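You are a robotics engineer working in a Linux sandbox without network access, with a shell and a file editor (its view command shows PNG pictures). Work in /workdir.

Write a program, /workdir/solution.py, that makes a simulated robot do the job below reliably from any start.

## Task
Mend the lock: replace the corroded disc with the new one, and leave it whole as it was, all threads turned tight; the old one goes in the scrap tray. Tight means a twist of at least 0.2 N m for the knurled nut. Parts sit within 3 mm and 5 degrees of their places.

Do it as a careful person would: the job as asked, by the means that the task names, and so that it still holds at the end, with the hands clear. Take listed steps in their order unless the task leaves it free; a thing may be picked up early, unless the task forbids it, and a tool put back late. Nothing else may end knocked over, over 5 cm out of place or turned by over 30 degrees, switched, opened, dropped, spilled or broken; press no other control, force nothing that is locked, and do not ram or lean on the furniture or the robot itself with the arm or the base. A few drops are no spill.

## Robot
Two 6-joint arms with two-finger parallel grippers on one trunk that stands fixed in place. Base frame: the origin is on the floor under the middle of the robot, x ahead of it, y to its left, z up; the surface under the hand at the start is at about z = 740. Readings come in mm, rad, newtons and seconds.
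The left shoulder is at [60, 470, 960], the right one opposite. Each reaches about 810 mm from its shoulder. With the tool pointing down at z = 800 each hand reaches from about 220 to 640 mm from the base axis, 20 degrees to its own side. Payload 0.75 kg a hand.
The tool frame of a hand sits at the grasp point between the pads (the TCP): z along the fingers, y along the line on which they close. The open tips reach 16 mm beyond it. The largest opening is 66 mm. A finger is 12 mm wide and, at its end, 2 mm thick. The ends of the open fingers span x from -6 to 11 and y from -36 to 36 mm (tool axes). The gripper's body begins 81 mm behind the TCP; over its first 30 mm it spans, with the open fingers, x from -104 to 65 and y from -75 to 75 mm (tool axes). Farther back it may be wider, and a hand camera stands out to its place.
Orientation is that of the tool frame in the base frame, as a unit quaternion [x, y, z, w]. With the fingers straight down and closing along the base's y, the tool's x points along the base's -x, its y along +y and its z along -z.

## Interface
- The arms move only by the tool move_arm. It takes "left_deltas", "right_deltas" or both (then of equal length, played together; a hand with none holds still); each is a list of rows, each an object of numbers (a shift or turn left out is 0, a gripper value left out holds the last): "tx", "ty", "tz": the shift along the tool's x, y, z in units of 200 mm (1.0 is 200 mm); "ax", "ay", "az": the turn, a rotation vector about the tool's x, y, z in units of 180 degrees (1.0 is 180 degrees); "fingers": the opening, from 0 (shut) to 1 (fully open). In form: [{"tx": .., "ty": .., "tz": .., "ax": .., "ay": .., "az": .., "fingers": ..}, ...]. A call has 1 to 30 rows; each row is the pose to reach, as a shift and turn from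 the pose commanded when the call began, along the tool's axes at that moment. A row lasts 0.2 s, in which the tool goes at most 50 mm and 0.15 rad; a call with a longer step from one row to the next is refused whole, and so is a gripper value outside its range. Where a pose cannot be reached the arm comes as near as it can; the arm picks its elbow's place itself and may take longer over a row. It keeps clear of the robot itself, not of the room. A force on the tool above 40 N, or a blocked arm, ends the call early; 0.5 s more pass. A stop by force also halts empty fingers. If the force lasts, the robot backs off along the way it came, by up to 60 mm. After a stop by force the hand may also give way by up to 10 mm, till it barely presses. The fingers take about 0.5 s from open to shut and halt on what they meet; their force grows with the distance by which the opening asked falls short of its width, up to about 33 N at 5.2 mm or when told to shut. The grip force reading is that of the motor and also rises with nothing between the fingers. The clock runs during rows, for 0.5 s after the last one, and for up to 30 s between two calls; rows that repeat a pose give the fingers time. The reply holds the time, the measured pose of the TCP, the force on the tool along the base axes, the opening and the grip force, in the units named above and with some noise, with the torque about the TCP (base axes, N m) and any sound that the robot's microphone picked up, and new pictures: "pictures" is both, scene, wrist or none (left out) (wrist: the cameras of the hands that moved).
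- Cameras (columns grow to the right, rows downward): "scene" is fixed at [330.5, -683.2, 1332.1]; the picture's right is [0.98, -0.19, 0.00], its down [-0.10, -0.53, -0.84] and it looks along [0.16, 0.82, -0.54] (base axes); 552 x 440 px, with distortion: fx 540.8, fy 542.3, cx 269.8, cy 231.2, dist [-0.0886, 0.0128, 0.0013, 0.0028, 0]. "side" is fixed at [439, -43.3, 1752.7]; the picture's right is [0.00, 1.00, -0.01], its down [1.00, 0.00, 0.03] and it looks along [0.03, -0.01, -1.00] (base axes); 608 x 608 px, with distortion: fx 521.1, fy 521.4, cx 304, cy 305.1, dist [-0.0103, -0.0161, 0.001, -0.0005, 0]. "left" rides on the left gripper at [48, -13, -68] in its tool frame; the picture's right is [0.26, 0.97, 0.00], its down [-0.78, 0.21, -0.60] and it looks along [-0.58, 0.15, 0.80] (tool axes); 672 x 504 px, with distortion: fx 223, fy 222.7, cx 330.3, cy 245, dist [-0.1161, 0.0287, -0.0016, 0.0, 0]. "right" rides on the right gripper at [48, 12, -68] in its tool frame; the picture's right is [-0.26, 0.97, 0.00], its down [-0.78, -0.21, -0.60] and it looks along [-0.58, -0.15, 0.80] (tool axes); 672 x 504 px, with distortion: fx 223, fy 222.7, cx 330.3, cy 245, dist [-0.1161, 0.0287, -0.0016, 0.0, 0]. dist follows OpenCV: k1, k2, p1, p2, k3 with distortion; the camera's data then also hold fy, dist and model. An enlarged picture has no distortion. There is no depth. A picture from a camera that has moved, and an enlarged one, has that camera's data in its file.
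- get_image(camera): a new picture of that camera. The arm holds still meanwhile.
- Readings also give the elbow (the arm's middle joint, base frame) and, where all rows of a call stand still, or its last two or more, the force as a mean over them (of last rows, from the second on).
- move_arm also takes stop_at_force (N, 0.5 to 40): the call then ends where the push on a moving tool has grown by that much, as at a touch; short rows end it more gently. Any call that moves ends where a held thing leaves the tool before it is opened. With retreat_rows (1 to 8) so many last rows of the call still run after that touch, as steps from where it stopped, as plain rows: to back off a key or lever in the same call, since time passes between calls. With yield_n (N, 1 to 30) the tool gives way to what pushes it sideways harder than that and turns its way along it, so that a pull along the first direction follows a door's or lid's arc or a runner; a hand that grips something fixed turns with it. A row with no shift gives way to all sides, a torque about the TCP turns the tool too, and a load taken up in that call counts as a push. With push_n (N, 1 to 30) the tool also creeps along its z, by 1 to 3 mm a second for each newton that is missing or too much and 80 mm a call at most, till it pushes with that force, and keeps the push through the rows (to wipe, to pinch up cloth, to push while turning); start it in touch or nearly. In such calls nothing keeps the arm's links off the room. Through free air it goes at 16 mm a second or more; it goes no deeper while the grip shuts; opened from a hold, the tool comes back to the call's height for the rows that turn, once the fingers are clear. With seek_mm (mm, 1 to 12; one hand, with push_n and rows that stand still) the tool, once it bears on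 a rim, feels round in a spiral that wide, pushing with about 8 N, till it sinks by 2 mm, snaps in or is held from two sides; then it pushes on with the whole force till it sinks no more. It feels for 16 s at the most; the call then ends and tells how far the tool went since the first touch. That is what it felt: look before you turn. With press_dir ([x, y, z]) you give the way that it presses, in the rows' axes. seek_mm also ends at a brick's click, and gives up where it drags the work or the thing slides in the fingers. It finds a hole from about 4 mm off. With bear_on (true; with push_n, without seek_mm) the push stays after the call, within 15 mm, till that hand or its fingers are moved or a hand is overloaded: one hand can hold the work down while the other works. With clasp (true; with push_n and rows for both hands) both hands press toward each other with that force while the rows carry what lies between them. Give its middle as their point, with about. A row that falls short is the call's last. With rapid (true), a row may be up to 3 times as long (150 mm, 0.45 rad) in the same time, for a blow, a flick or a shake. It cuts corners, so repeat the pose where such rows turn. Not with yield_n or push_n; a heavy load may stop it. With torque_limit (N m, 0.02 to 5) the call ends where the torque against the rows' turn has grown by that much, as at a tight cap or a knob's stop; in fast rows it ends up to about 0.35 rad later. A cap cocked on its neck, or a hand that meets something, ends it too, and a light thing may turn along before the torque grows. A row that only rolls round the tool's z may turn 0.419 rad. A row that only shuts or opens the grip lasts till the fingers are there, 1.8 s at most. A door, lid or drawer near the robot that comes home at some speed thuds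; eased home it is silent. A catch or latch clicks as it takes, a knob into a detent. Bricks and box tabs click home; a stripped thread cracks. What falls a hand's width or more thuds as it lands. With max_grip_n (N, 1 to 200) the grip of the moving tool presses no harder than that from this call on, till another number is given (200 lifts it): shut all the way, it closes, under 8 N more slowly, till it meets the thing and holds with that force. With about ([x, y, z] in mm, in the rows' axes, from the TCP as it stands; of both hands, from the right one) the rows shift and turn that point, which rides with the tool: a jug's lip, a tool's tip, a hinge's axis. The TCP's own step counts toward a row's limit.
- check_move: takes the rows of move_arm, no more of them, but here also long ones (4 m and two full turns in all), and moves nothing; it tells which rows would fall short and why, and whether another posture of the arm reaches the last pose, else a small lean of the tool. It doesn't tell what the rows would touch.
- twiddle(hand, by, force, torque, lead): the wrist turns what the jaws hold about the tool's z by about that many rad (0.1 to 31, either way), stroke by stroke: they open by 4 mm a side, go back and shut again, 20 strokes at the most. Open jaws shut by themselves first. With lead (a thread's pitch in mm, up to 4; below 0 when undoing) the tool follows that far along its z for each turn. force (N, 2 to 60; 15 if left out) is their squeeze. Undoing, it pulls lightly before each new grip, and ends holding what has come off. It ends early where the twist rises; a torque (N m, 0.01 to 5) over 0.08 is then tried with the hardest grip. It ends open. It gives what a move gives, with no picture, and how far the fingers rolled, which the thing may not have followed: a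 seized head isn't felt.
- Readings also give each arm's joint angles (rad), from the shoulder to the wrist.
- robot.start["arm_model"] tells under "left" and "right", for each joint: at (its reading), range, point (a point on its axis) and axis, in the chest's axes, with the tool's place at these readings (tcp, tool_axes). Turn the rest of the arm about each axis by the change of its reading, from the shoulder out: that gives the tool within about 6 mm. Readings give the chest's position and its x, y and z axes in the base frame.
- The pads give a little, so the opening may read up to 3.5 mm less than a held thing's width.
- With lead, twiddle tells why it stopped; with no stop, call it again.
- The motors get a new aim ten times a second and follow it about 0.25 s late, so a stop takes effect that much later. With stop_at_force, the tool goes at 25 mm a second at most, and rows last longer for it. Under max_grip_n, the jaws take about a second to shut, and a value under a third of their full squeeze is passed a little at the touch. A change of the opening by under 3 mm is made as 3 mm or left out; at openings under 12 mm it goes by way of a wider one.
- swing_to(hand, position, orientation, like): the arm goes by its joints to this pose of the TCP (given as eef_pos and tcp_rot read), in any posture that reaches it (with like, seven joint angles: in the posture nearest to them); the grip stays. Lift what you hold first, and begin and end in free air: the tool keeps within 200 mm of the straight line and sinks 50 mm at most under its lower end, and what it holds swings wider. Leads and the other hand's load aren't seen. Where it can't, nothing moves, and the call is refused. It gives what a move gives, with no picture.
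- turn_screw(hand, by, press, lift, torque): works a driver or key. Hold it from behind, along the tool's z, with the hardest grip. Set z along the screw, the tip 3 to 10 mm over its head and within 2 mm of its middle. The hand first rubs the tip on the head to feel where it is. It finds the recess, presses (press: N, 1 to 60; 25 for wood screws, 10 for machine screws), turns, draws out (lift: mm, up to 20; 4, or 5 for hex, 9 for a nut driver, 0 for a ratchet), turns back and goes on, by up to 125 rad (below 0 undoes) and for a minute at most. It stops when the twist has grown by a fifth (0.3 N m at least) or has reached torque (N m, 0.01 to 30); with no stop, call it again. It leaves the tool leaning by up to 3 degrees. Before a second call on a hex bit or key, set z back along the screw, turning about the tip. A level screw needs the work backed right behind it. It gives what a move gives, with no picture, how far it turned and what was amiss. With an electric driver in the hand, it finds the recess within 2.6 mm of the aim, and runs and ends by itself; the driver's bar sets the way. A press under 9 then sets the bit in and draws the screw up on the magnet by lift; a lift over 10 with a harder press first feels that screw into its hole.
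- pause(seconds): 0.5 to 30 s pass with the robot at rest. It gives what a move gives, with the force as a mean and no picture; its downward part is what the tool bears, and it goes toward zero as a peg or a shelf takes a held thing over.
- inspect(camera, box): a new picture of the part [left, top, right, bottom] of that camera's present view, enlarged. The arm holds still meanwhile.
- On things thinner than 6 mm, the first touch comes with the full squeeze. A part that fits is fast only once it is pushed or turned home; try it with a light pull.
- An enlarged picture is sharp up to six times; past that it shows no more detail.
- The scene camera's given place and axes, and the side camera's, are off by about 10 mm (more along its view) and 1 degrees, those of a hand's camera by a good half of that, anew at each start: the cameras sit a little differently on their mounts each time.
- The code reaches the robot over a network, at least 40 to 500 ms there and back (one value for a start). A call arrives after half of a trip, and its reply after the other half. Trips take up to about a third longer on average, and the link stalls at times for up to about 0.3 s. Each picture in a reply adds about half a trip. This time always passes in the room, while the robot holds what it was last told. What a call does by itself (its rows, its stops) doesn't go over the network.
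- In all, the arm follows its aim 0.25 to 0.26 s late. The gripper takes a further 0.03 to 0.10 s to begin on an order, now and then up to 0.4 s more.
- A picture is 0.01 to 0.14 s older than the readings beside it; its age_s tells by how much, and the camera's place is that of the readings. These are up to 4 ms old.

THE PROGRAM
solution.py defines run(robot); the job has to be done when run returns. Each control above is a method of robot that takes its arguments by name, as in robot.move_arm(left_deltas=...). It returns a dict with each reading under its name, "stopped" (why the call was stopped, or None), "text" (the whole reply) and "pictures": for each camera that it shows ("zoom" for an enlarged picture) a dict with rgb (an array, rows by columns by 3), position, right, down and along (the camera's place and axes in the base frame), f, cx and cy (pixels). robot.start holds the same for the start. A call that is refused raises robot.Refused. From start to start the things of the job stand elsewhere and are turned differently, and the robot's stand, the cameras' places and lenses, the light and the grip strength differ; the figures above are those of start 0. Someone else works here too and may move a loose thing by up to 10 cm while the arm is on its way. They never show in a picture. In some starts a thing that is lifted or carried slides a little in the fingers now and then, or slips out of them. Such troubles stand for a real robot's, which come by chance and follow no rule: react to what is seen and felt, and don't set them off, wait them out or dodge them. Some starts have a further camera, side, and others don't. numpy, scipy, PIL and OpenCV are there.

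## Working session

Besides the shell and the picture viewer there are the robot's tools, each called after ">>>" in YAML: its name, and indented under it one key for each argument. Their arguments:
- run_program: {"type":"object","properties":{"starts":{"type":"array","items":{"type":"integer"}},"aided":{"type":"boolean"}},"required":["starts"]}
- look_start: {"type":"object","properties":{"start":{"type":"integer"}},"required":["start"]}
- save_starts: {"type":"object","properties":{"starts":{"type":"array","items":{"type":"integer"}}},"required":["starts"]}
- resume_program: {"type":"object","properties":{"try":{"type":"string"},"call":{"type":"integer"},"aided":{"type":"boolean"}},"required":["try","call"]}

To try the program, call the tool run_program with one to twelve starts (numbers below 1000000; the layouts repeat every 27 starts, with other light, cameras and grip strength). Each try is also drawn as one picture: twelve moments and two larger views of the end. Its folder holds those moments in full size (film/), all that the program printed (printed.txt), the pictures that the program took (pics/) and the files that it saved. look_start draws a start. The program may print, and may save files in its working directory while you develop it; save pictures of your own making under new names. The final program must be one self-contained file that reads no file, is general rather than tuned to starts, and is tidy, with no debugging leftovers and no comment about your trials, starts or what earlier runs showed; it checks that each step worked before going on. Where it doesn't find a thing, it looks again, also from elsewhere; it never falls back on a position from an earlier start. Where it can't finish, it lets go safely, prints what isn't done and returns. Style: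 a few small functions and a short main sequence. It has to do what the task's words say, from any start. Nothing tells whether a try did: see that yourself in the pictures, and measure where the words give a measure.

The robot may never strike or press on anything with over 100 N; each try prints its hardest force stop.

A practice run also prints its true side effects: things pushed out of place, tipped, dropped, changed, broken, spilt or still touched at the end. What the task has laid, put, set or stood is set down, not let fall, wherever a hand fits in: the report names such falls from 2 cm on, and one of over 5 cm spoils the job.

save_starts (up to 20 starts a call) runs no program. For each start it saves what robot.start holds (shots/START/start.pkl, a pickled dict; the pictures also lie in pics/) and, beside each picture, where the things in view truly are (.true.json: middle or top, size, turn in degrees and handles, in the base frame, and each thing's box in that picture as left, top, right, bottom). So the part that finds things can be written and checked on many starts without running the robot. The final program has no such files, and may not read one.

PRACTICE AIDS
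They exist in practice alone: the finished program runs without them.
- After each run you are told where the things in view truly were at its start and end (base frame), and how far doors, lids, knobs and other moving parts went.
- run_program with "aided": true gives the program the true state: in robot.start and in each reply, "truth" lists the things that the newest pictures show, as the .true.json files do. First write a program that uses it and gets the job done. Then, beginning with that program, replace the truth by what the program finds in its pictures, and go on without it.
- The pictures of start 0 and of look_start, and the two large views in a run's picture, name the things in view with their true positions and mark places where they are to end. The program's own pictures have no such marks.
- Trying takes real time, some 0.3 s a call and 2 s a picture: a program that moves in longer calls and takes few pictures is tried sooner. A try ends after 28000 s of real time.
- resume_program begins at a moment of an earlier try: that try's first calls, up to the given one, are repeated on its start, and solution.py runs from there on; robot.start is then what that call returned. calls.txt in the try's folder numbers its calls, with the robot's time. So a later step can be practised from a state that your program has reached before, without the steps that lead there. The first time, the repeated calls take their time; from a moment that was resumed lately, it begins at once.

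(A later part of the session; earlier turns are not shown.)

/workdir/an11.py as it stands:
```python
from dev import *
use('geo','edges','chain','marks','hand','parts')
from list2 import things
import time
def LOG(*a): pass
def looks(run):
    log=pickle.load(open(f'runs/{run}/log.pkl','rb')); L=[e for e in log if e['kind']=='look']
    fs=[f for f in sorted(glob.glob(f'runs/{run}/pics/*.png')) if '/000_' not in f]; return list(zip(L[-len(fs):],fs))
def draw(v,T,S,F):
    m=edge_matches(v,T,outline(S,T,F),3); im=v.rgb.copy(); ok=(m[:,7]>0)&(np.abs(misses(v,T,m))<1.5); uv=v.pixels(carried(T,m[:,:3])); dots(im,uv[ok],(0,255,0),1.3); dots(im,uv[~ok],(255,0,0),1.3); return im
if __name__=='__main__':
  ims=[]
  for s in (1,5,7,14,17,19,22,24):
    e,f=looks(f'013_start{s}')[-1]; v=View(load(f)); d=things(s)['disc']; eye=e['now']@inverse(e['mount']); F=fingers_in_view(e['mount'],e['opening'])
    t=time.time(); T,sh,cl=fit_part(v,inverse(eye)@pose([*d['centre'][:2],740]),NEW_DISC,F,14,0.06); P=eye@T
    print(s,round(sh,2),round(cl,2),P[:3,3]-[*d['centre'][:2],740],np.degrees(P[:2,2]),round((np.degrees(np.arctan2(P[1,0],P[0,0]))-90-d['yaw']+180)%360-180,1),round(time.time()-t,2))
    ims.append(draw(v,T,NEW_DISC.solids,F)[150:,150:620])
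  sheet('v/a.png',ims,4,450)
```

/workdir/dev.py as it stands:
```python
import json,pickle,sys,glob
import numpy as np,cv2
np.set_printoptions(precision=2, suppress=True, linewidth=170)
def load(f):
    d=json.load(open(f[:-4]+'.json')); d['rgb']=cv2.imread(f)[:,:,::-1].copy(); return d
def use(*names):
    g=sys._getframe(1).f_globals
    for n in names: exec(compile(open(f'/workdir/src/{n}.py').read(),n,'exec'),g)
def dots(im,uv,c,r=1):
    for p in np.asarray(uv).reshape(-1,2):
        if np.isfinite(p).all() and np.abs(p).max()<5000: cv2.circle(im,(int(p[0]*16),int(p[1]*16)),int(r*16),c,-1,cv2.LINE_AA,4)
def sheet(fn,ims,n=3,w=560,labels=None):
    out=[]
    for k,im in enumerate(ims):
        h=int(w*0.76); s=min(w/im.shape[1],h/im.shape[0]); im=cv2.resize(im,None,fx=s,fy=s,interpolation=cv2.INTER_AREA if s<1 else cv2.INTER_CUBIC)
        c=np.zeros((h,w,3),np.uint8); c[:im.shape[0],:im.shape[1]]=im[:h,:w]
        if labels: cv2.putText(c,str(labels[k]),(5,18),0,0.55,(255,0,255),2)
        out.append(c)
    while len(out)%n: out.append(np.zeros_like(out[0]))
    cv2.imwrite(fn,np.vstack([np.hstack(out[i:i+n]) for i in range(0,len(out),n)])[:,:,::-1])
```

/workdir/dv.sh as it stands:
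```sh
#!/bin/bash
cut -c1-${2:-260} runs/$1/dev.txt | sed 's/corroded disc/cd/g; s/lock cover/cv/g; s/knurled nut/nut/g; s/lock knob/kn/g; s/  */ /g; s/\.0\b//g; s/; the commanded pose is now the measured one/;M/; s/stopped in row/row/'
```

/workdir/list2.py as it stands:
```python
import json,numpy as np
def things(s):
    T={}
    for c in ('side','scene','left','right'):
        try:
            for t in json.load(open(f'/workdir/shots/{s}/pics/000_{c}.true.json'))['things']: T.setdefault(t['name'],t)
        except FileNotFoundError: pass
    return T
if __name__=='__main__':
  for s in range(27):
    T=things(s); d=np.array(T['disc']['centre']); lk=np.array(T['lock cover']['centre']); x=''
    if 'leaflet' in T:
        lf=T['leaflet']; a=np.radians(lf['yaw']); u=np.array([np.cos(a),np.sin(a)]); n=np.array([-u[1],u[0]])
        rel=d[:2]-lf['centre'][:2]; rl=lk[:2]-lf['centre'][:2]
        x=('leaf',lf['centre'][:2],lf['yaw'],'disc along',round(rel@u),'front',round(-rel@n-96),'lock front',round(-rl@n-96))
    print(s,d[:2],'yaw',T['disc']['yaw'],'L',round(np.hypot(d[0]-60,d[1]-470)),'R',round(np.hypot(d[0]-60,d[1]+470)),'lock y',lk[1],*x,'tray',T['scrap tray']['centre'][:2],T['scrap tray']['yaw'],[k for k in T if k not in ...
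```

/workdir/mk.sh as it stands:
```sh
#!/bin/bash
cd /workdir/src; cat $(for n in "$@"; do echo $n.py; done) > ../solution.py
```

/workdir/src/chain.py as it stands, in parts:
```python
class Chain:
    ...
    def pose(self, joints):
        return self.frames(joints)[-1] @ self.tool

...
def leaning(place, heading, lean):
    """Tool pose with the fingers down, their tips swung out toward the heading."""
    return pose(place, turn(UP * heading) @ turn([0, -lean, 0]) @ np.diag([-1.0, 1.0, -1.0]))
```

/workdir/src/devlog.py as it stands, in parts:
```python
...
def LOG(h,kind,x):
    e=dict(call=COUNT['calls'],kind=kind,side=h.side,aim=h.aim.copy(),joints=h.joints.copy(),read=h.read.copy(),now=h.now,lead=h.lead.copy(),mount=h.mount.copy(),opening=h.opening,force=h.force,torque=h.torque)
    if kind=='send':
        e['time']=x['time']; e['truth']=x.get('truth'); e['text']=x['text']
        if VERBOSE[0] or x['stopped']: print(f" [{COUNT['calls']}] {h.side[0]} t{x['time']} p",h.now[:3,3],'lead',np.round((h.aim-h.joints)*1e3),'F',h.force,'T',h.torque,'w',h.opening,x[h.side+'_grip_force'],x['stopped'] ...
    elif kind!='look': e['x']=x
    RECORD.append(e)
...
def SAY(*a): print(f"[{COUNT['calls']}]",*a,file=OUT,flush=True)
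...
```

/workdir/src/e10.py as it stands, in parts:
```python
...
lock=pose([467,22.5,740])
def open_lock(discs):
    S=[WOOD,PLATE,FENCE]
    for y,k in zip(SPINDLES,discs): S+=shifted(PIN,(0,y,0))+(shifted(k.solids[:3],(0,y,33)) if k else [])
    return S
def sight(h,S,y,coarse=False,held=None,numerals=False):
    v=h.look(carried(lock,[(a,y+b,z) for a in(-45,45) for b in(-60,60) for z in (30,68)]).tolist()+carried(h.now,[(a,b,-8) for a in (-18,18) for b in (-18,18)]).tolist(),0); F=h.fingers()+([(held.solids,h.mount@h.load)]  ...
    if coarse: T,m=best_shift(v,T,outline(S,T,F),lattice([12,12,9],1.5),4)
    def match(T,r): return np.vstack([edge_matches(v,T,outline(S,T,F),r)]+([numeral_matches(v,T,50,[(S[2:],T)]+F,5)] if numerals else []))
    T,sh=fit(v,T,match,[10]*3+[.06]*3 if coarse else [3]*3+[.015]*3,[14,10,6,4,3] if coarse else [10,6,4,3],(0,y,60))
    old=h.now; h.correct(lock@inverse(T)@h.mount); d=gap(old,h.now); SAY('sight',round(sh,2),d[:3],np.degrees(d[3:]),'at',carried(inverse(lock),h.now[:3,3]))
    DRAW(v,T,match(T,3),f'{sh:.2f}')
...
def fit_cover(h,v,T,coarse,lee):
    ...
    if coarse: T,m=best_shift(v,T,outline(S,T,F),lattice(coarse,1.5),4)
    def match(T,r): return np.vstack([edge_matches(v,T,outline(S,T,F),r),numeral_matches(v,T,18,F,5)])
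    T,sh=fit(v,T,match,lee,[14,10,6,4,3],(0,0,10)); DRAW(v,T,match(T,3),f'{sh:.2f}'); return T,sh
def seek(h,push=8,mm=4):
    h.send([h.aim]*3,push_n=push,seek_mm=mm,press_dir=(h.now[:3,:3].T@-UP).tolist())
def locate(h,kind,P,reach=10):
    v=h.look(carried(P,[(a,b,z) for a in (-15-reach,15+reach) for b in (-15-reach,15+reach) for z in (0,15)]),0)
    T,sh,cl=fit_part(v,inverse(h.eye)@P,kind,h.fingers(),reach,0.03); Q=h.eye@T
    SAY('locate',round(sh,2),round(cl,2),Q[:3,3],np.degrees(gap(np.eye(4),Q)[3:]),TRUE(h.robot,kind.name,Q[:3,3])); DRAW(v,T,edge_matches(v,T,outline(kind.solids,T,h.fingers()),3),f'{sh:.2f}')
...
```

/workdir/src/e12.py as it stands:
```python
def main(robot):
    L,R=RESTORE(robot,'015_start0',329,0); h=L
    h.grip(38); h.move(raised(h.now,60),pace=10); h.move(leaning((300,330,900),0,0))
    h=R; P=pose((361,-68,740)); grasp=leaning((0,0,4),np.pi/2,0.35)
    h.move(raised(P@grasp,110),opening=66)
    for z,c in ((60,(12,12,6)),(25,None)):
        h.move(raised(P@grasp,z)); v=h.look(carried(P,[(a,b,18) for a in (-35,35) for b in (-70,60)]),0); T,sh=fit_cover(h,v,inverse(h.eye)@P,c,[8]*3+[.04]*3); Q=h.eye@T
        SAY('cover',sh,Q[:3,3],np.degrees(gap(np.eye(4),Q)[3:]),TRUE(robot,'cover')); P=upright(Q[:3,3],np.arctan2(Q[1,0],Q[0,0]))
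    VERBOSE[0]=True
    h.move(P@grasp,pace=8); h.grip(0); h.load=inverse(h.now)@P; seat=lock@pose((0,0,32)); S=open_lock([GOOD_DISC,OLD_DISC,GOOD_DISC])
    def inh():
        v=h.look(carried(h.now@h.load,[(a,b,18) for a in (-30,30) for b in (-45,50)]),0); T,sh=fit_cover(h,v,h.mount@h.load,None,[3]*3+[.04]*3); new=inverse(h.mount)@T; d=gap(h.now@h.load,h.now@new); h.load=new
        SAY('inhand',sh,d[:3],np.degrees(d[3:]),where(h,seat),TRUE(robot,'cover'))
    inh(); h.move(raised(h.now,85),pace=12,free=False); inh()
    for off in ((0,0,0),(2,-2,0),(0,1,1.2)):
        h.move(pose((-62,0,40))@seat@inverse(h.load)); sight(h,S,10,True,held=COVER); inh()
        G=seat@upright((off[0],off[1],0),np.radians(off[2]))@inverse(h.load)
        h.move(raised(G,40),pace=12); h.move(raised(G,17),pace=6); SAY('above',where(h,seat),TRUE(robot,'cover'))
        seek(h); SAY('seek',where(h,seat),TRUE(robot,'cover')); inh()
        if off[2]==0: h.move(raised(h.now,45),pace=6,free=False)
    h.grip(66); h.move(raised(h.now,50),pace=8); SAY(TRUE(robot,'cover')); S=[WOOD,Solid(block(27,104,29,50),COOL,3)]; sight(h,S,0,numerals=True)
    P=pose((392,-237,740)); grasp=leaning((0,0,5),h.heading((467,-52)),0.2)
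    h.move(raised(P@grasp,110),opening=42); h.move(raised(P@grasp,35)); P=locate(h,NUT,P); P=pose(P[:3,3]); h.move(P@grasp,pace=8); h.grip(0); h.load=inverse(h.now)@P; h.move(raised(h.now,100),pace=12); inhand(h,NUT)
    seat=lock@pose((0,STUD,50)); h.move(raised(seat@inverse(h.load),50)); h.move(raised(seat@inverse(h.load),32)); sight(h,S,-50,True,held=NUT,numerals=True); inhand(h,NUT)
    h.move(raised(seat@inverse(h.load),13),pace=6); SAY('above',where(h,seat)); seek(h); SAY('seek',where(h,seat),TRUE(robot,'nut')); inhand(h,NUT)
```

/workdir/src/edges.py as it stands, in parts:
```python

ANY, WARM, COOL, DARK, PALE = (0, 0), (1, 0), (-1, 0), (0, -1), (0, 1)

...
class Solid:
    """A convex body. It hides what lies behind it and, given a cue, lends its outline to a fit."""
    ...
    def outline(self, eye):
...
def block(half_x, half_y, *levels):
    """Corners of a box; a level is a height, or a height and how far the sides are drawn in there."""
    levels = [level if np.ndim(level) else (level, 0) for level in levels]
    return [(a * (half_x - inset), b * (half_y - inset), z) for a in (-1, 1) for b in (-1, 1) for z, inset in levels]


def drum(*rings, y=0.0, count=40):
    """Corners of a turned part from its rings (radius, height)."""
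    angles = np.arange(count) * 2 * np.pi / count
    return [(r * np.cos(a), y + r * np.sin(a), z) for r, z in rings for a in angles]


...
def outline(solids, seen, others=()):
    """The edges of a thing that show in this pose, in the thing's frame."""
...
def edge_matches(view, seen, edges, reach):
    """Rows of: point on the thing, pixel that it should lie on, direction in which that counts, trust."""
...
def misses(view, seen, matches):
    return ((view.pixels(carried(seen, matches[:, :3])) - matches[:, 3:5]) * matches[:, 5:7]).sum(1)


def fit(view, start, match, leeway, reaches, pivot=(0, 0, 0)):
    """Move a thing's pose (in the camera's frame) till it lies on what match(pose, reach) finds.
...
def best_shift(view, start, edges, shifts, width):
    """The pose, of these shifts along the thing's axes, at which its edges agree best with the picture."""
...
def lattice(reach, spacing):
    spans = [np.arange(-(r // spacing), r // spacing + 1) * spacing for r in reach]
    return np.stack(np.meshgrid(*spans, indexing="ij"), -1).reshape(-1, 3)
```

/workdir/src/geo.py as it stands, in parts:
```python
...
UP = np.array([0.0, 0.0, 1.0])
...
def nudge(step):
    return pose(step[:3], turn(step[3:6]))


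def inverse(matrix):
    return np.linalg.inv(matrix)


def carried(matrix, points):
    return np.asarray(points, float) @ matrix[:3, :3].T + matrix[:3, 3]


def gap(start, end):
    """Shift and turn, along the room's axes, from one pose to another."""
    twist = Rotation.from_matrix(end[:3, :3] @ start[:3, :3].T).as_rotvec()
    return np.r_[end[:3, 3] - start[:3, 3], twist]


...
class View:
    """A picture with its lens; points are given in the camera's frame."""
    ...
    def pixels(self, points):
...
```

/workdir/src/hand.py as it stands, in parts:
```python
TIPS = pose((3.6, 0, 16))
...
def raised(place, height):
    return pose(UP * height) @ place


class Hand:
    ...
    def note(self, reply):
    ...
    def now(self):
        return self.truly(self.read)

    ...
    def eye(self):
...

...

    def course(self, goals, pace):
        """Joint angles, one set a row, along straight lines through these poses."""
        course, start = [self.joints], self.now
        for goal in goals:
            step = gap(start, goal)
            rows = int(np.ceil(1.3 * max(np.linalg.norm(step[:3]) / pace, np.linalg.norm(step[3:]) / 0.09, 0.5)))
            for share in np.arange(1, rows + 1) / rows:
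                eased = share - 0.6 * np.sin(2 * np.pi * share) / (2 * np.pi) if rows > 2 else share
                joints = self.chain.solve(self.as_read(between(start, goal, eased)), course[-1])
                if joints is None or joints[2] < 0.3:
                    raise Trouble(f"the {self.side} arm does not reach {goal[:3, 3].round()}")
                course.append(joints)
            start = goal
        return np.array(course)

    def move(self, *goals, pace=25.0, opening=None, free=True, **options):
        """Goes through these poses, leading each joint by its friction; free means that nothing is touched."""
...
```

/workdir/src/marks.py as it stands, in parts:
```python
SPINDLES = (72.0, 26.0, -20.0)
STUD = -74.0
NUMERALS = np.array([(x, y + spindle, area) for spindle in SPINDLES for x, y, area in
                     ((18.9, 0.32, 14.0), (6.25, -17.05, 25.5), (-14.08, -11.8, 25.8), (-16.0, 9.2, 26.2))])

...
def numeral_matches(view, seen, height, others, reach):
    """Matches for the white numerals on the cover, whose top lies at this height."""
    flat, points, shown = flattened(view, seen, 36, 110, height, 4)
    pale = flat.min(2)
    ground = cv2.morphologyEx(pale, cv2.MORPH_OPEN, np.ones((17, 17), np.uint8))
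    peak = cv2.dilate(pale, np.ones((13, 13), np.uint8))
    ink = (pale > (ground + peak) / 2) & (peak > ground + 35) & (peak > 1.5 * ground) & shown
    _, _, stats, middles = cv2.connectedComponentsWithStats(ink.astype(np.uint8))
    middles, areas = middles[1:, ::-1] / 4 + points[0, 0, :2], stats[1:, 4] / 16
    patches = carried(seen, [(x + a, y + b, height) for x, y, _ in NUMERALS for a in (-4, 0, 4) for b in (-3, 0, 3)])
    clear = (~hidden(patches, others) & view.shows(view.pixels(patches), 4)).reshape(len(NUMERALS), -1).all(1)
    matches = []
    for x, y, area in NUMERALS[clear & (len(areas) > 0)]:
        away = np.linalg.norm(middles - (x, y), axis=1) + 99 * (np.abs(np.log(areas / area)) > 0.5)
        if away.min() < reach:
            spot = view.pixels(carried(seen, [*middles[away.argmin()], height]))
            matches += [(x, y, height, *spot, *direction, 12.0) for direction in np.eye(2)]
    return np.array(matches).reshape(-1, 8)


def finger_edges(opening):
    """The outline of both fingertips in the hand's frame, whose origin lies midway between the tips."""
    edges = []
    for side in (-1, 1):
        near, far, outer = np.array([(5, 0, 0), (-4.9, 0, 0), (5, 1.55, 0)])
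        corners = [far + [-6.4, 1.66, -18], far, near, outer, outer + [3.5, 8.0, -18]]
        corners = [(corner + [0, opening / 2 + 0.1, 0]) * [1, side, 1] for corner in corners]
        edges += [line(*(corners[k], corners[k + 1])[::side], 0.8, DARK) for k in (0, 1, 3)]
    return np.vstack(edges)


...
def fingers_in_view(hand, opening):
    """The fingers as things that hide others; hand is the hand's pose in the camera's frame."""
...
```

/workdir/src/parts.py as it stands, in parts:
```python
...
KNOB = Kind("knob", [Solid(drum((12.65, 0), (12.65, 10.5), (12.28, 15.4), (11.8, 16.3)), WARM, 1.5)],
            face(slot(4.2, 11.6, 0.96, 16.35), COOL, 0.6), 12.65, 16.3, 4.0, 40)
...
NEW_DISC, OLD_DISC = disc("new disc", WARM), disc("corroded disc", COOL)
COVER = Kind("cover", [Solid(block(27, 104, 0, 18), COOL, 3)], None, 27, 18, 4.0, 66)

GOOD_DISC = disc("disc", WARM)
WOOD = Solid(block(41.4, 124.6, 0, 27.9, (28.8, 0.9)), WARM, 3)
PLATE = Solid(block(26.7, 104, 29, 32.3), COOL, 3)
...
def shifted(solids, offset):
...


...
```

View /workdir/v/a.png

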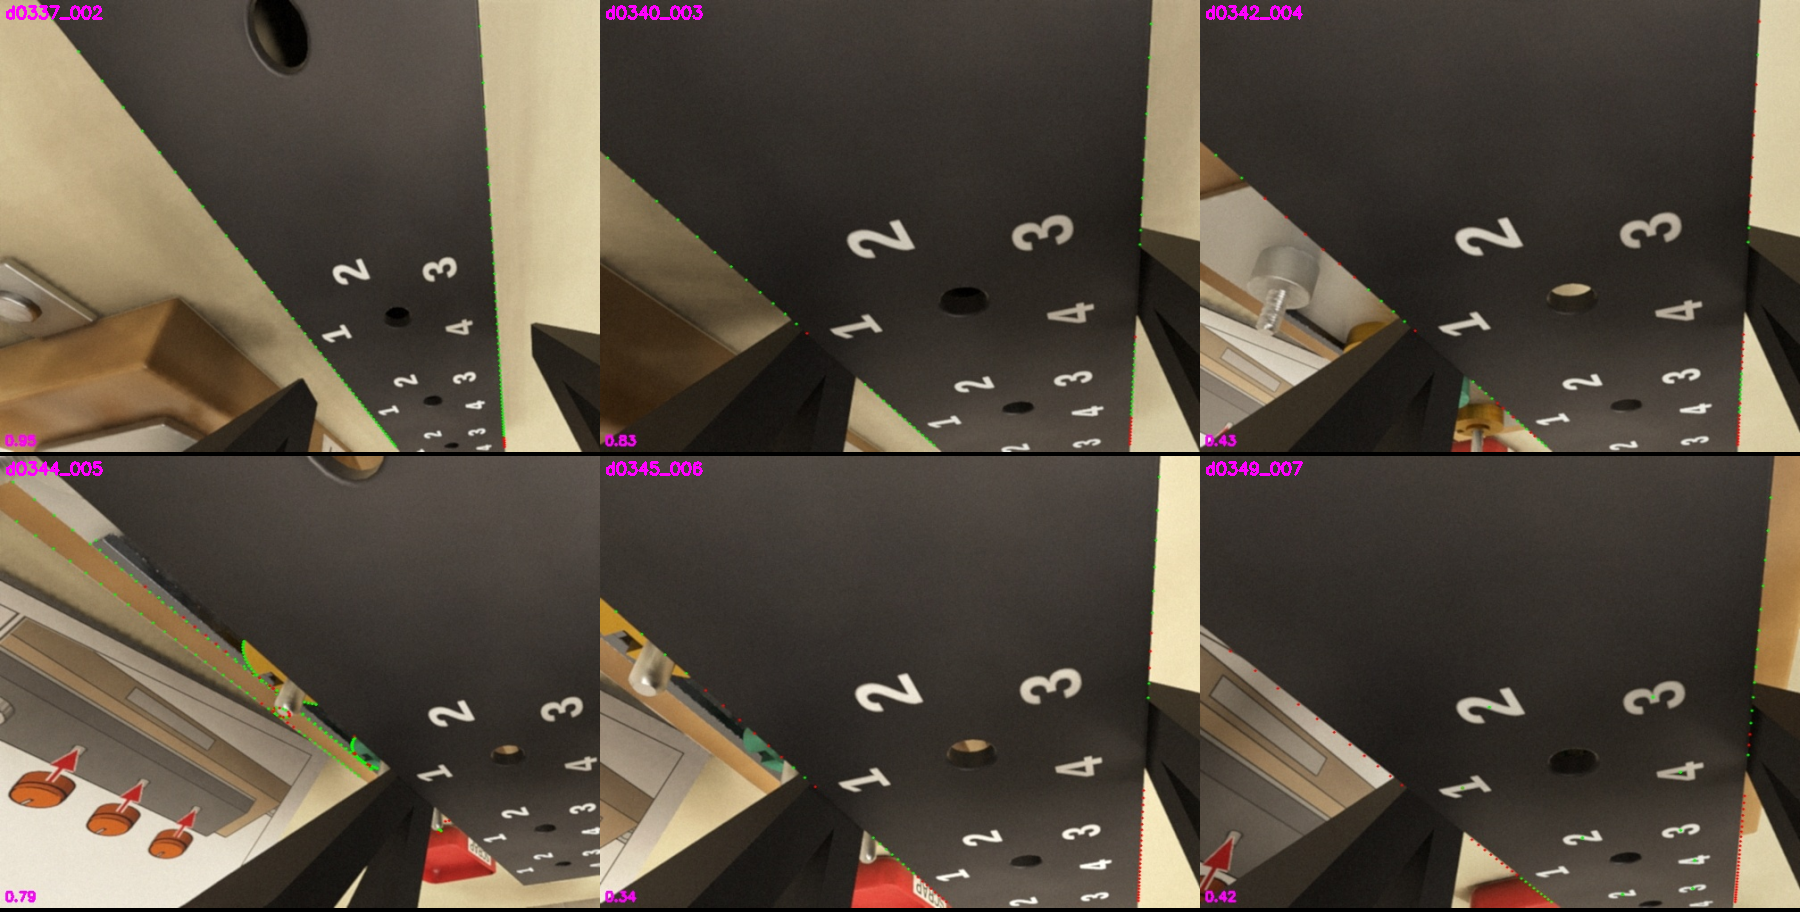

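```bash
cd /workdir; python3 - <<'E'
s=open('src/marks.py').read()
a=s.index("    matches = []\n"); b=s.index("def finger_edges")
s=s[:a]+'''    offsets = middles[None] - NUMERALS[:, None, :2]
    alike = np.abs(np.log(areas[None] / NUMERALS[:, 2:])) < 0.5
    printed, found = np.nonzero(alike & clear[:, None] & (np.linalg.norm(offsets, axis=2) < reach))
    offsets = offsets[printed, found]
    apart = np.linalg.norm(offsets[:, None] - offsets, axis=2)
    votes = np.exp(-(apart / 3) ** 2).sum(1) - np.linalg.norm(offsets, axis=1) / 50
    return np.array([(*NUMERALS[printed[k], :2], height, *view.pixels(carried(seen, [*middles[found[k]], height])),
                      *direction, 12.0)
                     for k in range(len(votes)) if apart[votes.argmax(), k] < 4
                     for direction in np.eye(2)]).reshape(-1, 8)


'''+s[b:]
open('src/marks.py','w').write(s)
s=open('src/edges.py').read()
s=s.replace("ANY, WARM, COOL, DARK, PALE = (0, 0), (1, 0), (-1, 0), (0, -1), (0, 1)","ANY, WARM, COOL, DARK, DULL = (0, 0), (1, 0), (-1, 0), (0, -1), (-1, -0.3)")
open('src/edges.py','w').write(s)
s=open('src/parts.py').read()
s=s.replace("[Solid(block(27, 104, 0, 18), COOL, 3)]","[Solid(block(27, 104, 0, 18), DULL, 3)]")
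open('src/parts.py','w').write(s)
E
cat > an14.py <<'E'
from an11 import *
ims=[]
for e,f in looks('016_start0')[:0] or list(zip([e for e in pickle.load(open('runs/016_start0/log.pkl','rb')) if e['kind']=='look' and e['call']>329],sorted(glob.glob('runs/016_start0/pics/*zoom.png')))):
    if e['call'] in (344,): continue
    v=View(load(f)); eye=e['now']@inverse(e['mount']); F=fingers_in_view(e['mount'],e['opening']); S=COVER.solids
    T=inverse(eye)@pose((359,-78.6,740.3)) if e['call']<339 else e['mount']@inverse(leaning((0,0,4),np.pi/2,0.35))
    def match(T,r): return np.vstack([edge_matches(v,T,outline(S,T,F),r),numeral_matches(v,T,18,F,1.5*r)])
    T,sh=fit(v,T,match,[8]*3+[.04]*3,[14,14,10,6,4,3],(0,0,10)); Q=eye@T; m=match(T,3); print(e['call'],round(sh,2),(m[:,7]>5).sum()//2,Q[:3,3],np.degrees(gap(np.eye(4),Q)[3:]),(inverse(e['mount'])@T)[:3,3],np.abs(misses(v,T,m[m[:,7]>5])).mean().round(2))
    im=v.rgb.copy(); ok=(m[:,7]>0)&(np.abs(misses(v,T,m))<1.5); uv=v.pixels(carried(T,m[:,:3])); dots(im,uv[ok],(0,255,0),2); dots(im,uv[~ok],(255,0,0),2); ims.append(im)
sheet('v/a.png',ims,3,500)
E
python3 an14.py
```

```text
335 0.98 9 [358.45 -71.34 741.47] [-0.18  0.93  0.62] [22.53  0.42 57.41] 0.31
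337 1.0 9 [358.74 -70.94 740.99] [-0.08  1.1   0.65] [ 1.12 -0.64 28.78] 0.29
340 0.64 7 [359.55 -69.8  741.16] [0.13 0.91 0.97] [-5.24  0.2   5.64] 0.58
342 0.58 8 [358.58 -72.15 822.54] [-0.11  1.14  0.88] [-5.17  0.22  5.59] 0.5
345 0.57 8 [404.35  32.83 805.45] [-0.55 -1.35 -0.97] [-5.22  0.17  5.64] 0.55
349 0.62 9 [474.37  23.81 783.95] [-0.79  0.25 -0.25] [-4.81  0.21  5.25] 0.49
352 0.86 8 [442.4   -4.87 802.66] [ 7.73 -4.    1.66] [-5.85  0.29  4.6 ] 0.62
```

View /workdir/v/a.png

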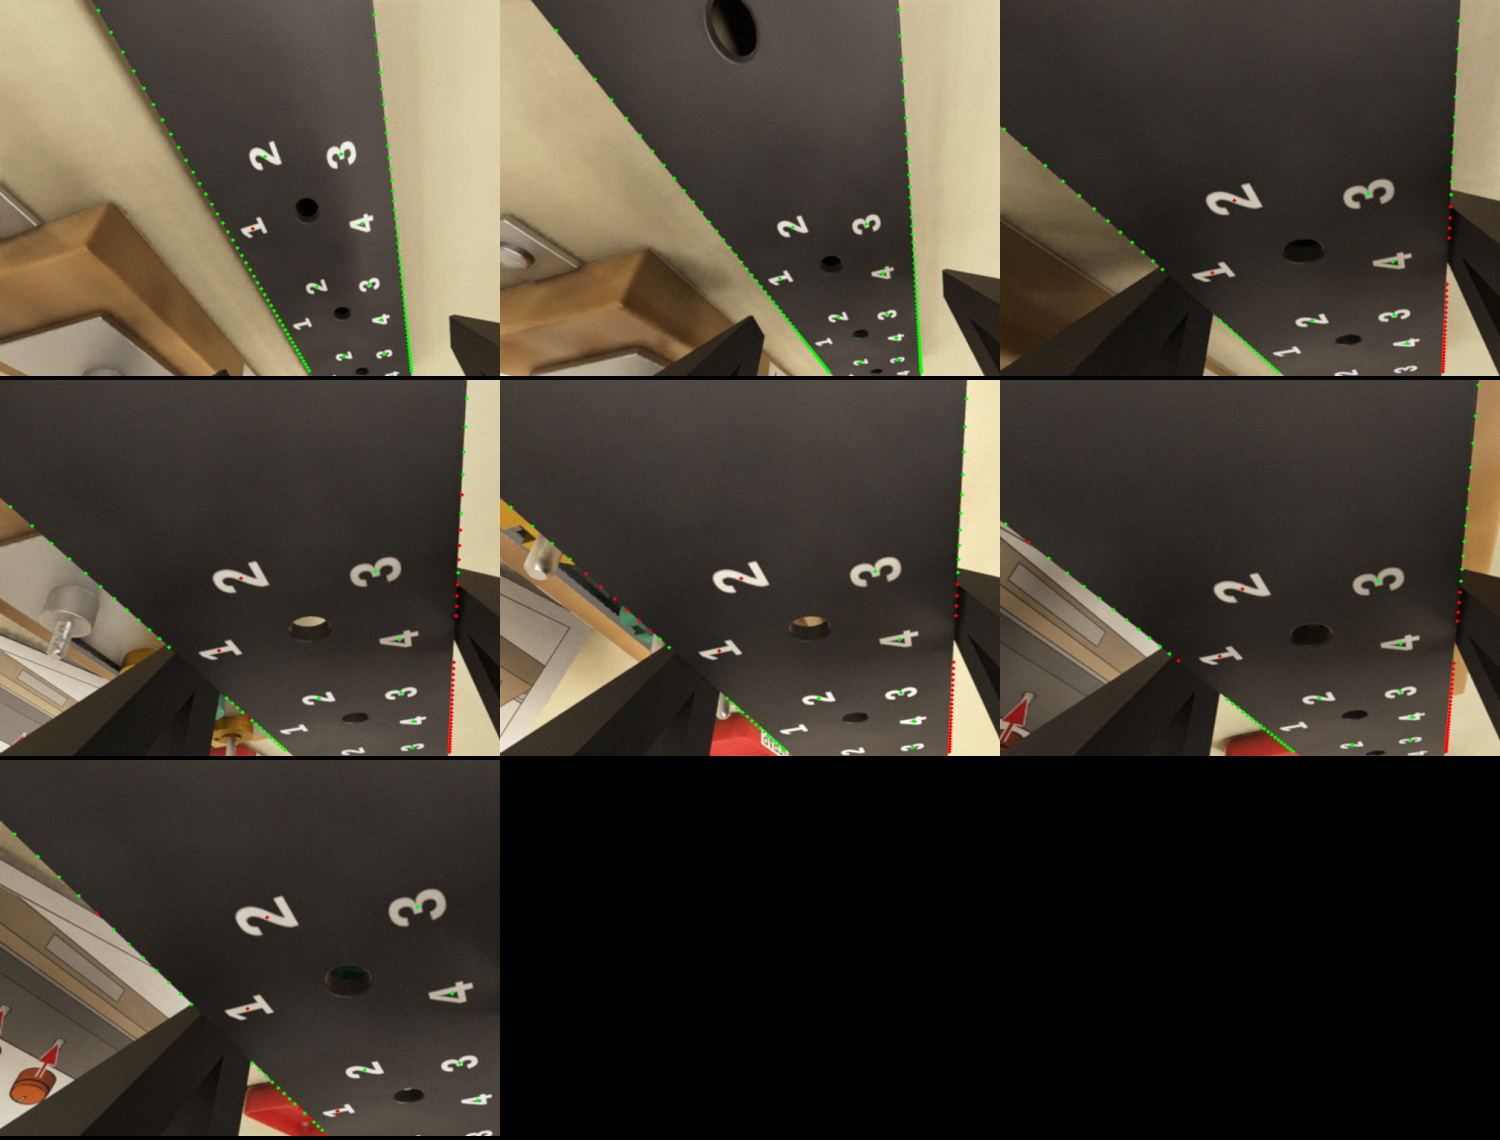

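```bash
cd /workdir; cat > an15.py <<'E'
from an11 import *
V=[]
N0=np.array([(18.9, 0.32), (6.25, -17.05), (-14.08, -11.8), (-16.0, 9.2)])
def setnum(g):
    for k in range(3): NUMERALS[4*k:4*k+4,:2]=g[:8].reshape(4,2)+[0,SPINDLES[k]]
def solids(g,kind):
    cx,cy,wx,wy,wz,wb,cz=g[8:15]
    if kind=='c': return [Solid(block(cx,cy,32,cz),DULL,3)]
    return [Solid(block(wx,wy,0,wz-wb,(wz,wb)),WARM,3),Solid(block(cx,cy,29,cz),DULL,3)]+sum([shifted(KNOB.solids[:1],(0,y,51)) for y in SPINDLES[kind:]],[])+[Solid(drum((14,50),(14,64),y=STUD))]
g=np.r_[N0.ravel(),27,104,41.4,124.6,28.8,.9,50]
def match(v,T,F,kind,r): S=solids(g,kind); return np.vstack([edge_matches(v,T,outline(S,T,F),r),numeral_matches(v,T,50,[(S[2:],T)]+F,1.5*r)])
for e,f in list(zip([e for e in pickle.load(open('runs/016_start0/log.pkl','rb')) if e['kind']=='look' and e['call']>329],sorted(glob.glob('runs/016_start0/pics/*zoom.png'))))[:4]:
    v=View(load(f)); eye=e['now']@inverse(e['mount']); F=fingers_in_view(e['mount'],e['opening'])
    T=(inverse(eye)@pose((359,-72,740.3)) if e['call']<339 else e['mount']@inverse(leaning((0,-5,4),np.pi/2,0.35)))@pose((0,0,-32))
    T,sh=fit(v,T,lambda T,r:match(v,T,F,'c',r),[8]*3+[.04]*3,[14,14,10,6,4,3],(0,0,40)); V.append([v,T,F,'c'])
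for s in (1,5,14,22):
    L=looks(f'013_start{s}')
    for e,f in (L[4],L[5],L[8]):
        v=View(load(f)); eye=e['now']@inverse(e['mount']); F=fingers_in_view(e['mount'],e['opening']); T=inverse(eye)@pose((467,72.5 if s==1 else 22.5,740))
        T,m=best_shift(v,T,outline(solids(g,0),T,F),lattice([21,21,15],1.5),4); T,sh=fit(v,T,lambda T,r:match(v,T,F,0,r),[10]*3+[.06]*3,[14,10,6,4,3],(0,26,60)); V.append([v,T,F,0]); print(round(sh,2),end=' ')
print()
for it in range(3):
    M=[match(v,T,F,k,3) for v,T,F,k in V]; M=[m[m[:,7]>0] for m in M]; g0=g.copy()
    def pts(m,gg):
        p=m[:,:3].copy(); d=gg-g0; num=m[:,7]>5; cx,cy,wx,wy,wz,wb,cz=g0[8:15]
        for i in np.nonzero(num)[0]: k=np.abs(NUMERALS[:,:2]-p[i,:2]).sum(1).argmin()%4; p[i,:2]+=d[2*k:2*k+2]
        q=m[:,:3]; ax,ay=np.abs(q[:,0]),np.abs(q[:,1])
        c=~num&(q[:,2]<cz+.01)&((np.abs(ax-cx)<1e-3)|(np.abs(ay-cy)<1e-3))&(ax<cx+.01)&(ay<cy+.01)
        p[c&(np.abs(ax-cx)<1e-3),0]*=gg[8]/cx; p[c&(np.abs(ay-cy)<1e-3),1]*=gg[9]/cy; p[c&(q[:,2]>cz-.01),2]+=d[14]
        w=~num&(q[:,2]<wz+.01)&((ax>wx-wb-.01)|(ay>wy-wb-.01)); p[w&(ax>wx-wb-.01),0]*=gg[10]/wx; p[w&(ay>wy-wb-.01),1]*=gg[11]/wy; p[w&(q[:,2]>20),2]+=d[12]
        return np.c_[p,m[:,3:]]
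    def res(x):
        return np.concatenate([misses(v,T@nudge(x[15+6*i:21+6*i]*[1,1,1,.01,.01,.01]),pts(m,x[:15]))*np.sqrt(m[:,7]) for i,((v,T,F,k),m) in enumerate(zip(V,M))]+[(x[:15]-g0)*.5])
    r=least_squares(res,np.r_[g,np.zeros(6*len(V))],loss='soft_l1',f_scale=.7,max_nfev=15); g=r.x[:15]; setnum(g)
    for i,e in enumerate(V): e[1]=e[1]@nudge(r.x[15+6*i:21+6*i]*[1,1,1,.01,.01,.01])
    print(g,np.median(np.abs(r.fun)))
print([round(float(np.mean((m[:,7]>0)&(np.abs(misses(v,T,m))<1.5))),2) for v,T,F,k in V for m in [match(v,T,F,k,3)]])
E
time python3 an15.py
```

```text
0.87 0.69 0.63 0.99 0.96 0.72 0.96 0.98 0.86 0.86 0.66 0.72 
[ 18.14   0.16   6.14 -17.21 -14.12 -12.05 -16.06   8.95  26.76 104.09  41.21 124.91  28.05   0.9   49.53] 0.33215466018469536
[ 18.03   0.15   6.07 -17.2  -14.08 -12.04 -16.     8.94  26.72 104.08  41.09 124.87  28.12   0.9   49.51] 0.3505598134732085
[ 18.01   0.14   6.05 -17.21 -14.09 -12.04 -16.     8.93  26.72 104.1   41.07 124.87  28.16   0.9   49.44] 0.3297301251586
[1.0, 1.0, 0.87, 0.86, 0.97, 0.77, 0.71, 0.98, 0.98, 0.84, 0.98, 0.98, 0.97, 0.98, 0.83, 0.73]
real	0m26.322s
user	0m30.202s
sys	0m1.596s
```

```bash
cd /workdir; python3 - <<'E'
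s=open('src/marks.py').read()
s=s.replace("((18.9, 0.32, 14.0), (6.25, -17.05, 25.5), (-14.08, -11.8, 25.8), (-16.0, 9.2, 26.2))","((18.0, 0.15, 14.0), (6.05, -17.2, 25.5), (-14.1, -12.05, 25.8), (-16.0, 8.95, 26.2))")
open('src/marks.py','w').write(s)
s=open('src/parts.py').read()
s=s.replace("block(27, 104, 0, 18)","block(26.75, 104.1, 0, 17.5)").replace("block(41.4, 124.6, 0, 27.9, (28.8, 0.9))","block(41.2, 124.8, 0, 27.5, (28.4, 0.9))")
open('src/parts.py','w').write(s)
s=open('src/e10.py').read()
s=s.replace("numeral_matches(v,T,18,F,5)","numeral_matches(v,T,18,F,1.5*r)").replace("F,5)] if numerals","F,1.5*r)] if numerals")
s=s.replace("""press_dir=(h.now[:3,:3].T@-UP).tolist())
""","""press_dir=(h.now[:3,:3].T@-UP).tolist())
    if not h.robot.last['stopped']:
        SAY('NOT STOPPED',h.robot.last['text'][-330:-110]); h.aim=h.joints.copy(); h.move(raised(h.now,50),pace=8,free=False); h.sync()
""")
open('src/e10.py','w').write(s)
s=open('src/hand.py').read()
s=s.replace("    def course(",'''    def swing(self, aim):
        """Goes by the joints to this aim, which is then known to be the commanded one."""
        tool = self.chain.pose(aim) @ inverse(TIPS)
        reply = self.robot.swing_to(hand=self.side, position=tool[:3, 3].tolist(), like=np.insert(aim, 2, 0).tolist(),
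                                    orientation=Rotation.from_matrix(tool[:3, :3]).as_quat().tolist())
        self.note(reply)
        self.aim = self.joints.copy() if reply["stopped"] else aim
        LOG(self, 'send', reply)  # DEV

    def sync(self):
        self.swing(self.aim)

    def course(''')
open('src/hand.py','w').write(s)
s=open('src/e12.py').read()
s=s.replace("h=R; P=pose((361,-68,740)); grasp=leaning((0,0,4),np.pi/2,0.35)\n","""h=R; P=pose((361,-68,740)); grasp=leaning((0,0,4),np.pi/2,0.35); h.sync(); S=open_lock([GOOD_DISC,OLD_DISC,GOOD_DISC]); seat=lock@pose((0,0,32))
    h.move(raised(seat@grasp,70),opening=66); h.move(raised(seat@grasp,30)); sight(h,S,0,True); h.move(raised(seat@grasp,15)); sight(h,S,0); h.move(raised(seat@grasp,70))
""")
s=s.replace("        h.move(pose((-62,0,40))@seat@inverse(h.load)); sight(h,S,10,True,held=COVER); inh()\n","        h.move(raised(seat@inverse(h.load),45)); inh()\n").replace("h.move(raised(G,40),pace=12); ","")
s=s.replace("Solid(block(27,104,29,50),COOL,3)","Solid(block(26.75,104.1,29,49.5),DULL,3)")
open('src/e12.py','w').write(s)
E
./mk.sh geo edges marks parts chain hand devlog e10 e12; python3 -c "import solution"; rm -f dev.txt
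```

```text
(no output)
```

>>> resume_program:
  try: "015_start0"
  call: 329
  aided: true

```text
start 0: the program ran to its end; ended at 858 s after 60 calls; force stops 0; side effects: lk nut is still touched; picture: runs/017_start0/film.png
truly, at the start (base frame, mm): disc middle [322.0, 194.0, 746.0], turned -169.0 degrees; lock cover middle [467.0, 22.0, 781.0], turned -90.0 degrees; knurled nut middle [467.0, -52.0, 797.0], turned -90.0 degrees; lock knob middle [467.0, 95.0, 799.0], turned -90.0 degrees; lock knob middle [467.0, 49.0, 799.0], turned -90.0 degrees; lock knob middle [467.0, 3.0, 799.0], turned -90.0 degrees; scrap top [553.0, 272.0, 744.0], turned -88.0 degrees; scrap tray middle [553.0, 272.0, 751.0], turned -88.0 degrees; leaflet middle [678.0, -100.0, 873.0], turned -75.0 degrees
truly, at the end (base frame, mm): disc middle [466.0, 94.0, 779.0], turned -91.0 degrees; disc middle [322.0, 194.0, 746.0], turned -169.0 degrees; disc middle [467.0, 2.0, 779.0], turned -90.0 degrees; lock cover middle [522.0, 22.0, 775.0], turned -90.0 degrees; knurled nut middle [467.0, -50.0, 856.0], turned -29.0 degrees; lock knob middle [375.0, 188.0, 748.0], turned -91.0 degrees; lock knob middle [375.0, 127.0, 748.0], turned -93.0 degrees; lock knob middle [374.0, 68.0, 748.0], turned -93.0 degrees; corroded disc middle [467.0, 49.0, 779.0], turned -91.0 degrees; scrap top [553.0, 272.0, 744.0], turned -88.0 degrees; leaflet middle [682.0, -100.0, 873.0], turned -76.0 degrees; scrap tray middle [553.0, 272.0, 751.0], turned -88.0 degrees
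```

```bash
cd /workdir; ./dv.sh 017_start0 250
```

```text
[336] sight 0.87 [ 0.1 1.96 -1.5 ] [ 0.36 -0.76 -0.25] at [-2.61 -1.85 54.09]
[338] sight 0.86 [0.48 0.19 1.17] [-0.04 0.02 -0.07] at [-1.73 -1.46 46.25]
[342] cover 1 [360.23 -68.83 741.63] [-0.23 0.13 0.19] [('cv', [361, -68, 749], -90, 0, [740, 758])]
[344] cover 1 [359.99 -69.15 741.32] [-0.15 0.31 0.21] [('cv', [361, -68, 749], -90, 0, [740, 758])]
 [345] r t725.9 p [360.09 -69.49 744.97] lead [-3. -5. 1. 7. -1. -5.] F [0.4 0.9 1.9] T [-0.1 0.06 0.06] w 65.9 0.1 
 [346] r t727.5 p [360.12 -69.52 744.58] lead [ 0. -6. 1. -6. -2. 9.] F [-3.3 -1.3 4.2] T [ 0.39 -0.21 0.05] w 53.3 33.1 
[347] inhand 0.8969072164948454 [ 0.07 -0.33 -0.45] [-0.01 0.39 0.09] [-106.94 -91.99 -31.14 -0.01 0.39 0.3 ] [('cv', [361, -68, 749], -90, 0, [740, 758])]
 [348] r t731.1 p [357.98 -71.06 825.36] lead [ -3. -47. -13. 2. 3. 4.] F [-1.3 -0.4 -3.4] T [ 0.08 -0.08 -0.03] w 53.3 33 
[349] inhand 0.9052631578947369 [ 0. 0.05 -0.02] [ 0.04 -0.01 0.02] [-109.09 -93.52 49.63 -0.48 0.49 0.67] [('cv', [359, -70, 830], -89, 0, [820, 840])]
 [350] r t734.3 p [466.39 19.92 814.65] lead [ -4. -15. -3. 7. -8. -1.] F [-7.5 -7.3 0. ] T [ 0.01 -0.05 0.01] w 53.3 32.9 
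[351] inhand 0.9052631578947369 [ 0.01 -0.01 -0. ] [-0. -0. -0.01] [-0.65 -2.58 38.91 -0.96 0.24 0.04] [('cv', [467, 20, 820], -90, 1, [809, 830])]
 [352] r t737 p [467.84 21.81 792.88] lead [ -1. -12. 5. 4. -7. -5.] F [2.4 2.7 1.4] T [-0.14 0.04 0.05] w 53.3 33.1 
[352] above [ 0.81 -0.63 17.14 0.04 0.08 -0.07] [('cv', [468, 22, 797], -90, 0, [788, 807])]
 [353] r t755.5 p [467.28 22.82 774.7 ] lead [ 3. 20. -134. -37. 147. 27.] F [-4.2 0. 14.9] T [0.01 0.53 1.17] w 53.3 33.2 
[353] NOT STOPPED ngles: [0.801, 1.042, 0, 0.82, 0.286, 0.995, -0.89]
right_elbow: [261, -261.9, 1060.1]
right joints allow a turn about the tool's z of: [3.84, -2.094]
the right tool went since the first touch: [-1, -0.3, -1.5]
che
 [354] r t758.2 p [472.66 13.35 810.54] lead [ 12. -62. -13. 17. 4. -58.] F [ 0. -0.2 -3.1] T [ 0.07 -0.1 -0.01] w 53.3 32.6 
 [355] r t759.3 p [467.21 18.51 813.86] lead [ 4. -56. -16. 4. 3. -1.] F [-1.7 -1. -3.5] T [ 0.06 -0.11 -0.05] w 53.3 32.5 
[355] seek [ 0.21 -3.78 38.13 2.17 -0.28 -1.79] [('cv', [467, 18, 820], -90, 1, [810, 831])]
[356] inhand 0.90625 [-0.16 -0.59 1.47] [-1.44 0.43 1.47] [ 0.05 -4.37 39.61 0.72 0.16 -0.33] [('cv', [467, 18, 821], -90, 1, [810, 831])]
 [357] r t763 p [464.92 17.72 847.53] lead [ 2. -60. -11. 3. 3. -1.] F [-1.3 -1.1 -3.1] T [ 0.14 -0.08 -0.03] w 53.3 32.8 
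 [358] r t764.5 p [465.59 21.95 819.33] lead [ 4. -12. -4. -1. -16. -5.] F [-3. -4.1 0.1] T [-0.07 0.12 0.01] w 53.3 33.5 
[359] inhand 0.9056603773584906 [-0.01 0.07 -0.04] [ 0.02 -0.01 0.01] [-1.6 -0.9 45.03 -0.17 0.51 0.08] [('cv', [465, 22, 825], -90, 0, [816, 835])]
 [360] r t767.5 p [469.98 22.25 791.64] lead [ -3. -16. 14. 5. -13. -6.] F [2.3 2.2 1.2] T [-0.08 0.12 0.07] w 53.3 32.8 
[360] above [ 2.82 -0.59 17.35 0.16 -0.16 0.03] [('cv', [470, 22, 798], -90, 0, [788, 808])]
 [361] r t779.9 p [466.8 23.13 774.73] lead [0. 0. 0. 0. 0. 0.] F [ 9.1 9.7 -0.1] T [-0.07 0.17 0.07] w 53.3 32.3 row 3 (right hand): it sank and bears again, or is held from two sides;M
[361] seek [-0.36 0.27 0.43 -0.26 -0.27 0.25] [('cv', [467, 23, 782], -91, 1, [772, 791])]
[362] inhand 0.883495145631068 [ 0.12 -0.12 0.8 ] [-0.05 -0.43 -0.95] [-0.24 0.15 1.23 -0.31 -0.69 -0.7 ] [('cv', [467, 23, 782], -91, 1, [772, 791])]
 [363] r t783.6 p [467.56 24.43 834.48] lead [ 0. -10. -27. -3. 10. 6.] F [ 2.1 2.2 -3.9] T [ 0.09 -0.05 -0.02] w 53.3 32.2 
 [364] r t785 p [469.8 24.65 841.31] lead [ -1. 33. -27. 2. 9. 7.] F [-8.2 -8.9 -1.4] T [ 0.08 -0.11 -0.03] w 53.3 32.5 
[365] inhand 0.8974358974358975 [-0.02 0.02 -0.02] [-0.01 -0. 0.01] [ 2.78 1.75 67.79 1.5 -1.6 0.37] [('cv', [470, 24, 849], -89, 2, [836, 862])]
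 [366] r t789.1 p [472.23 28.27 813.43] lead [ 3. 36. -29. 0. 8. 1.] F [-5.2 -6.8 0.7] T [-0.08 0.1 0.02] w 53.3 32.9 
[366] above [ 5.21 5.37 39.9 1.9 -1.75 0.67] [('cv', [472, 27, 821], -89, 3, [807, 834])]
 [367] r t804.9 p [479.57 23.3 787.54] lead [ 22. 26. -107. -41. 117. 68.] F [8.4 7.9 9.8] T [0.12 0.32 0.08] w 53.3 31.9 
[367] NOT STOPPED int angles: [0.782, 1.031, 0, 0.808, 0.316, 0.983, -0.956]
right_elbow: [264, -267.1, 1062.9]
right joints allow a turn about the tool's z of: [4.014, -2.094]
the right tool went since the first touch: [4, -8.7, -0
 [368] r t807.7 p [476.48 20.12 829.98] lead [ -3. -45. -40. 10. 10. 3.] F [-0.1 0. -2.9] T [ 0.12 -0.06 -0.05] w 53.3 31.7 
 [369] r t808.7 p [479.02 23.51 839.13] lead [ -3. -45. -12. 8. -3. 2.] F [-1.2 0.2 -2. ] T [-0.05 -0.01 0.01] w 53.3 32.2 
[369] seek [12.04 0.65 65.59 3.41 -2.86 1.03] [('cv', [479, 23, 847], -90, 3, [837, 858])]
[370] inhand 0.9051094890510949 [-0.01 -0.38 0.99] [-3.71 0.14 -1.03] [12.03 0.28 66.58 -0.33 -2.72 0.09] [('cv', [479, 23, 848], -90, 3, [837, 858])]
 [371] r t811 p [479.27 24.75 840.75] lead [ -1. -46. -8. -1. -4. 5.] F [-0.8 -0.4 -1.7] T [ 0. -0.04 0.02] w 65.9 0.1 
 [372] r t813.8 p [478.66 25.47 887.03] lead [ -2. -59. -3. 0. -5. -0.] F [-2.4 -0.7 -3. ] T [ 0.13 -0.09 -0.01] w 65.9 0.1 
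[372] [('cv', [522, 22, 775], -90, 172, [763, 788])]
[373] sight 0.39 [-4.66 2.1 0.64] [-0.16 -1.39 -0.44] at [ 6.99 5.07 147.67]
 [374] r t818.4 p [ 389.52 -236.56 858.72] lead [ -7. -34. -1. 4. 1. -2.] F [ 4.2 3. -0.3] T [-0.12 0.13 0.03] w 42.1 0.1 
 [375] r t820.4 p [ 389.43 -239.59 775.64] lead [-3. -3. -1. 5. 2. -1.] F [0.1 0.5 1.5] T [-0.08 0.11 0.02] w 42.1 0 
[376] locate 0.92 1 [ 388.09 -234.21 743.3 ] [-0.09 -1.12 -0. ] [('nut', [392, -237, 747], -34, 0, [740, 754])]
 [377] r t823.1 p [ 386.43 -236.11 746.34] lead [ 3. -6. 4. 10. -11. -7.] F [ 0.6 -0.5 1.9] T [-0.1 0.08 0.09] w 42.1 0.1 
 [378] r t824.8 p [ 387.54 -235.65 745.93] lead [ 3. -6. 2. 12. 0. -10.] F [ 0.9 -0.5 5.4] T [-0.05 0.18 0.04] w 26.3 32.9 
 [379] r t828 p [ 387.67 -233.82 850.13] lead [ -0. -36. -17. 1. 6. -7.] F [-0.5 -1.2 -4.3] T [ 0.07 -0.1 -0.01] w 26.3 32.7 
[380] inhand 0.94 1 [ 0.53 -0.55 -0.39] [-0.14 -1.65 -0.02] part [ -78.22 -255.4 107.12] [ 0.36 -2.17 -0.37] [('nut', [394, -236, 852], -34, 1, [844, 859])]
 [381] r t831.7 p [464.93 -53.11 838.26] lead [ 3. -5. -22. 0. 9. 1.] F [-6.1 -6.7 -0.3] T [ 0.15 -0.03 0.03] w 26.3 32.8 
 [382] r t832.9 p [465.35 -52.57 822.26] lead [ 1. -11. 8. 4. -10. 0.] F [1.1 1.9 1.7] T [-0.1 0.13 0.06] w 26.3 33.4 
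[383] sight 0.91 [ 3.58 -2.71 -2.01] [0.58 0.13 0.4 ] at [ 1.92 -77.78 80.26]
[384] inhand 0.97 1 [-0.06 -0.11 0.16] [ 0.05 -0.23 -0. ] part [ 2.82 -76.96 77.36] [0.21 0.11 0.57] [('nut', [471, -54, 824], -33, 1, [816, 831])]
 [385] r t836 p [465.71 -53.08 803.56] lead [ 4. -7. -5. -3. 2. 6.] F [ 0.1 -0.1 1.5] T [-0.02 0.12 0. ] w 26.3 32.9 
[385] above [-0.39 -0.77 10.66 0.24 0.17 0.06]
 [386] r t853.8 p [466.89 -50.81 796.15] lead [ -3. -25. 4. 16. 14. -101.] F [4.2 2.4 5.4] T [ 0. 0.11 -0.3 ] w 25.6 33.1 
[386] NOT STOPPED joint angles: [0.796, 0.894, 0, 0.991, 0.002, 1.108, 0.077]
right_elbow: [250, -276, 1102]
right joints allow a turn about the tool's z of: [2.967, -3.142]
the right tool went since the first touch: [2.2, 1.9, -2
 [387] r t856.6 p [463.92 -49.53 845.46] lead [ -6. -40. -24. 2. 7. 15.] F [-0.7 -1.3 -4.1] T [ 0.06 -0.12 0.02] w 25.2 32.6 
 [388] r t857.7 p [465.94 -49.42 848.05] lead [ -3. -40. -17. 0. 5. 6.] F [-1.6 -0.8 -3. ] T [ 0.06 -0.11 0.02] w 25.2 32.9 
[388] seek [-0.08 2.82 55.16 0.27 -0.02 -4.77] [('nut', [466, -50, 854], -29, 0, [847, 862])]
[389] inhand 0.94 1 [-2.07 -1.81 2.21] [ 0.73 -1.08 -0. ] part [ -2.15 -72.99 107.37] [ 1.05 -1.07 -4.77] [('nut', [467, -50, 855], -29, 0, [848, 862])]
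```

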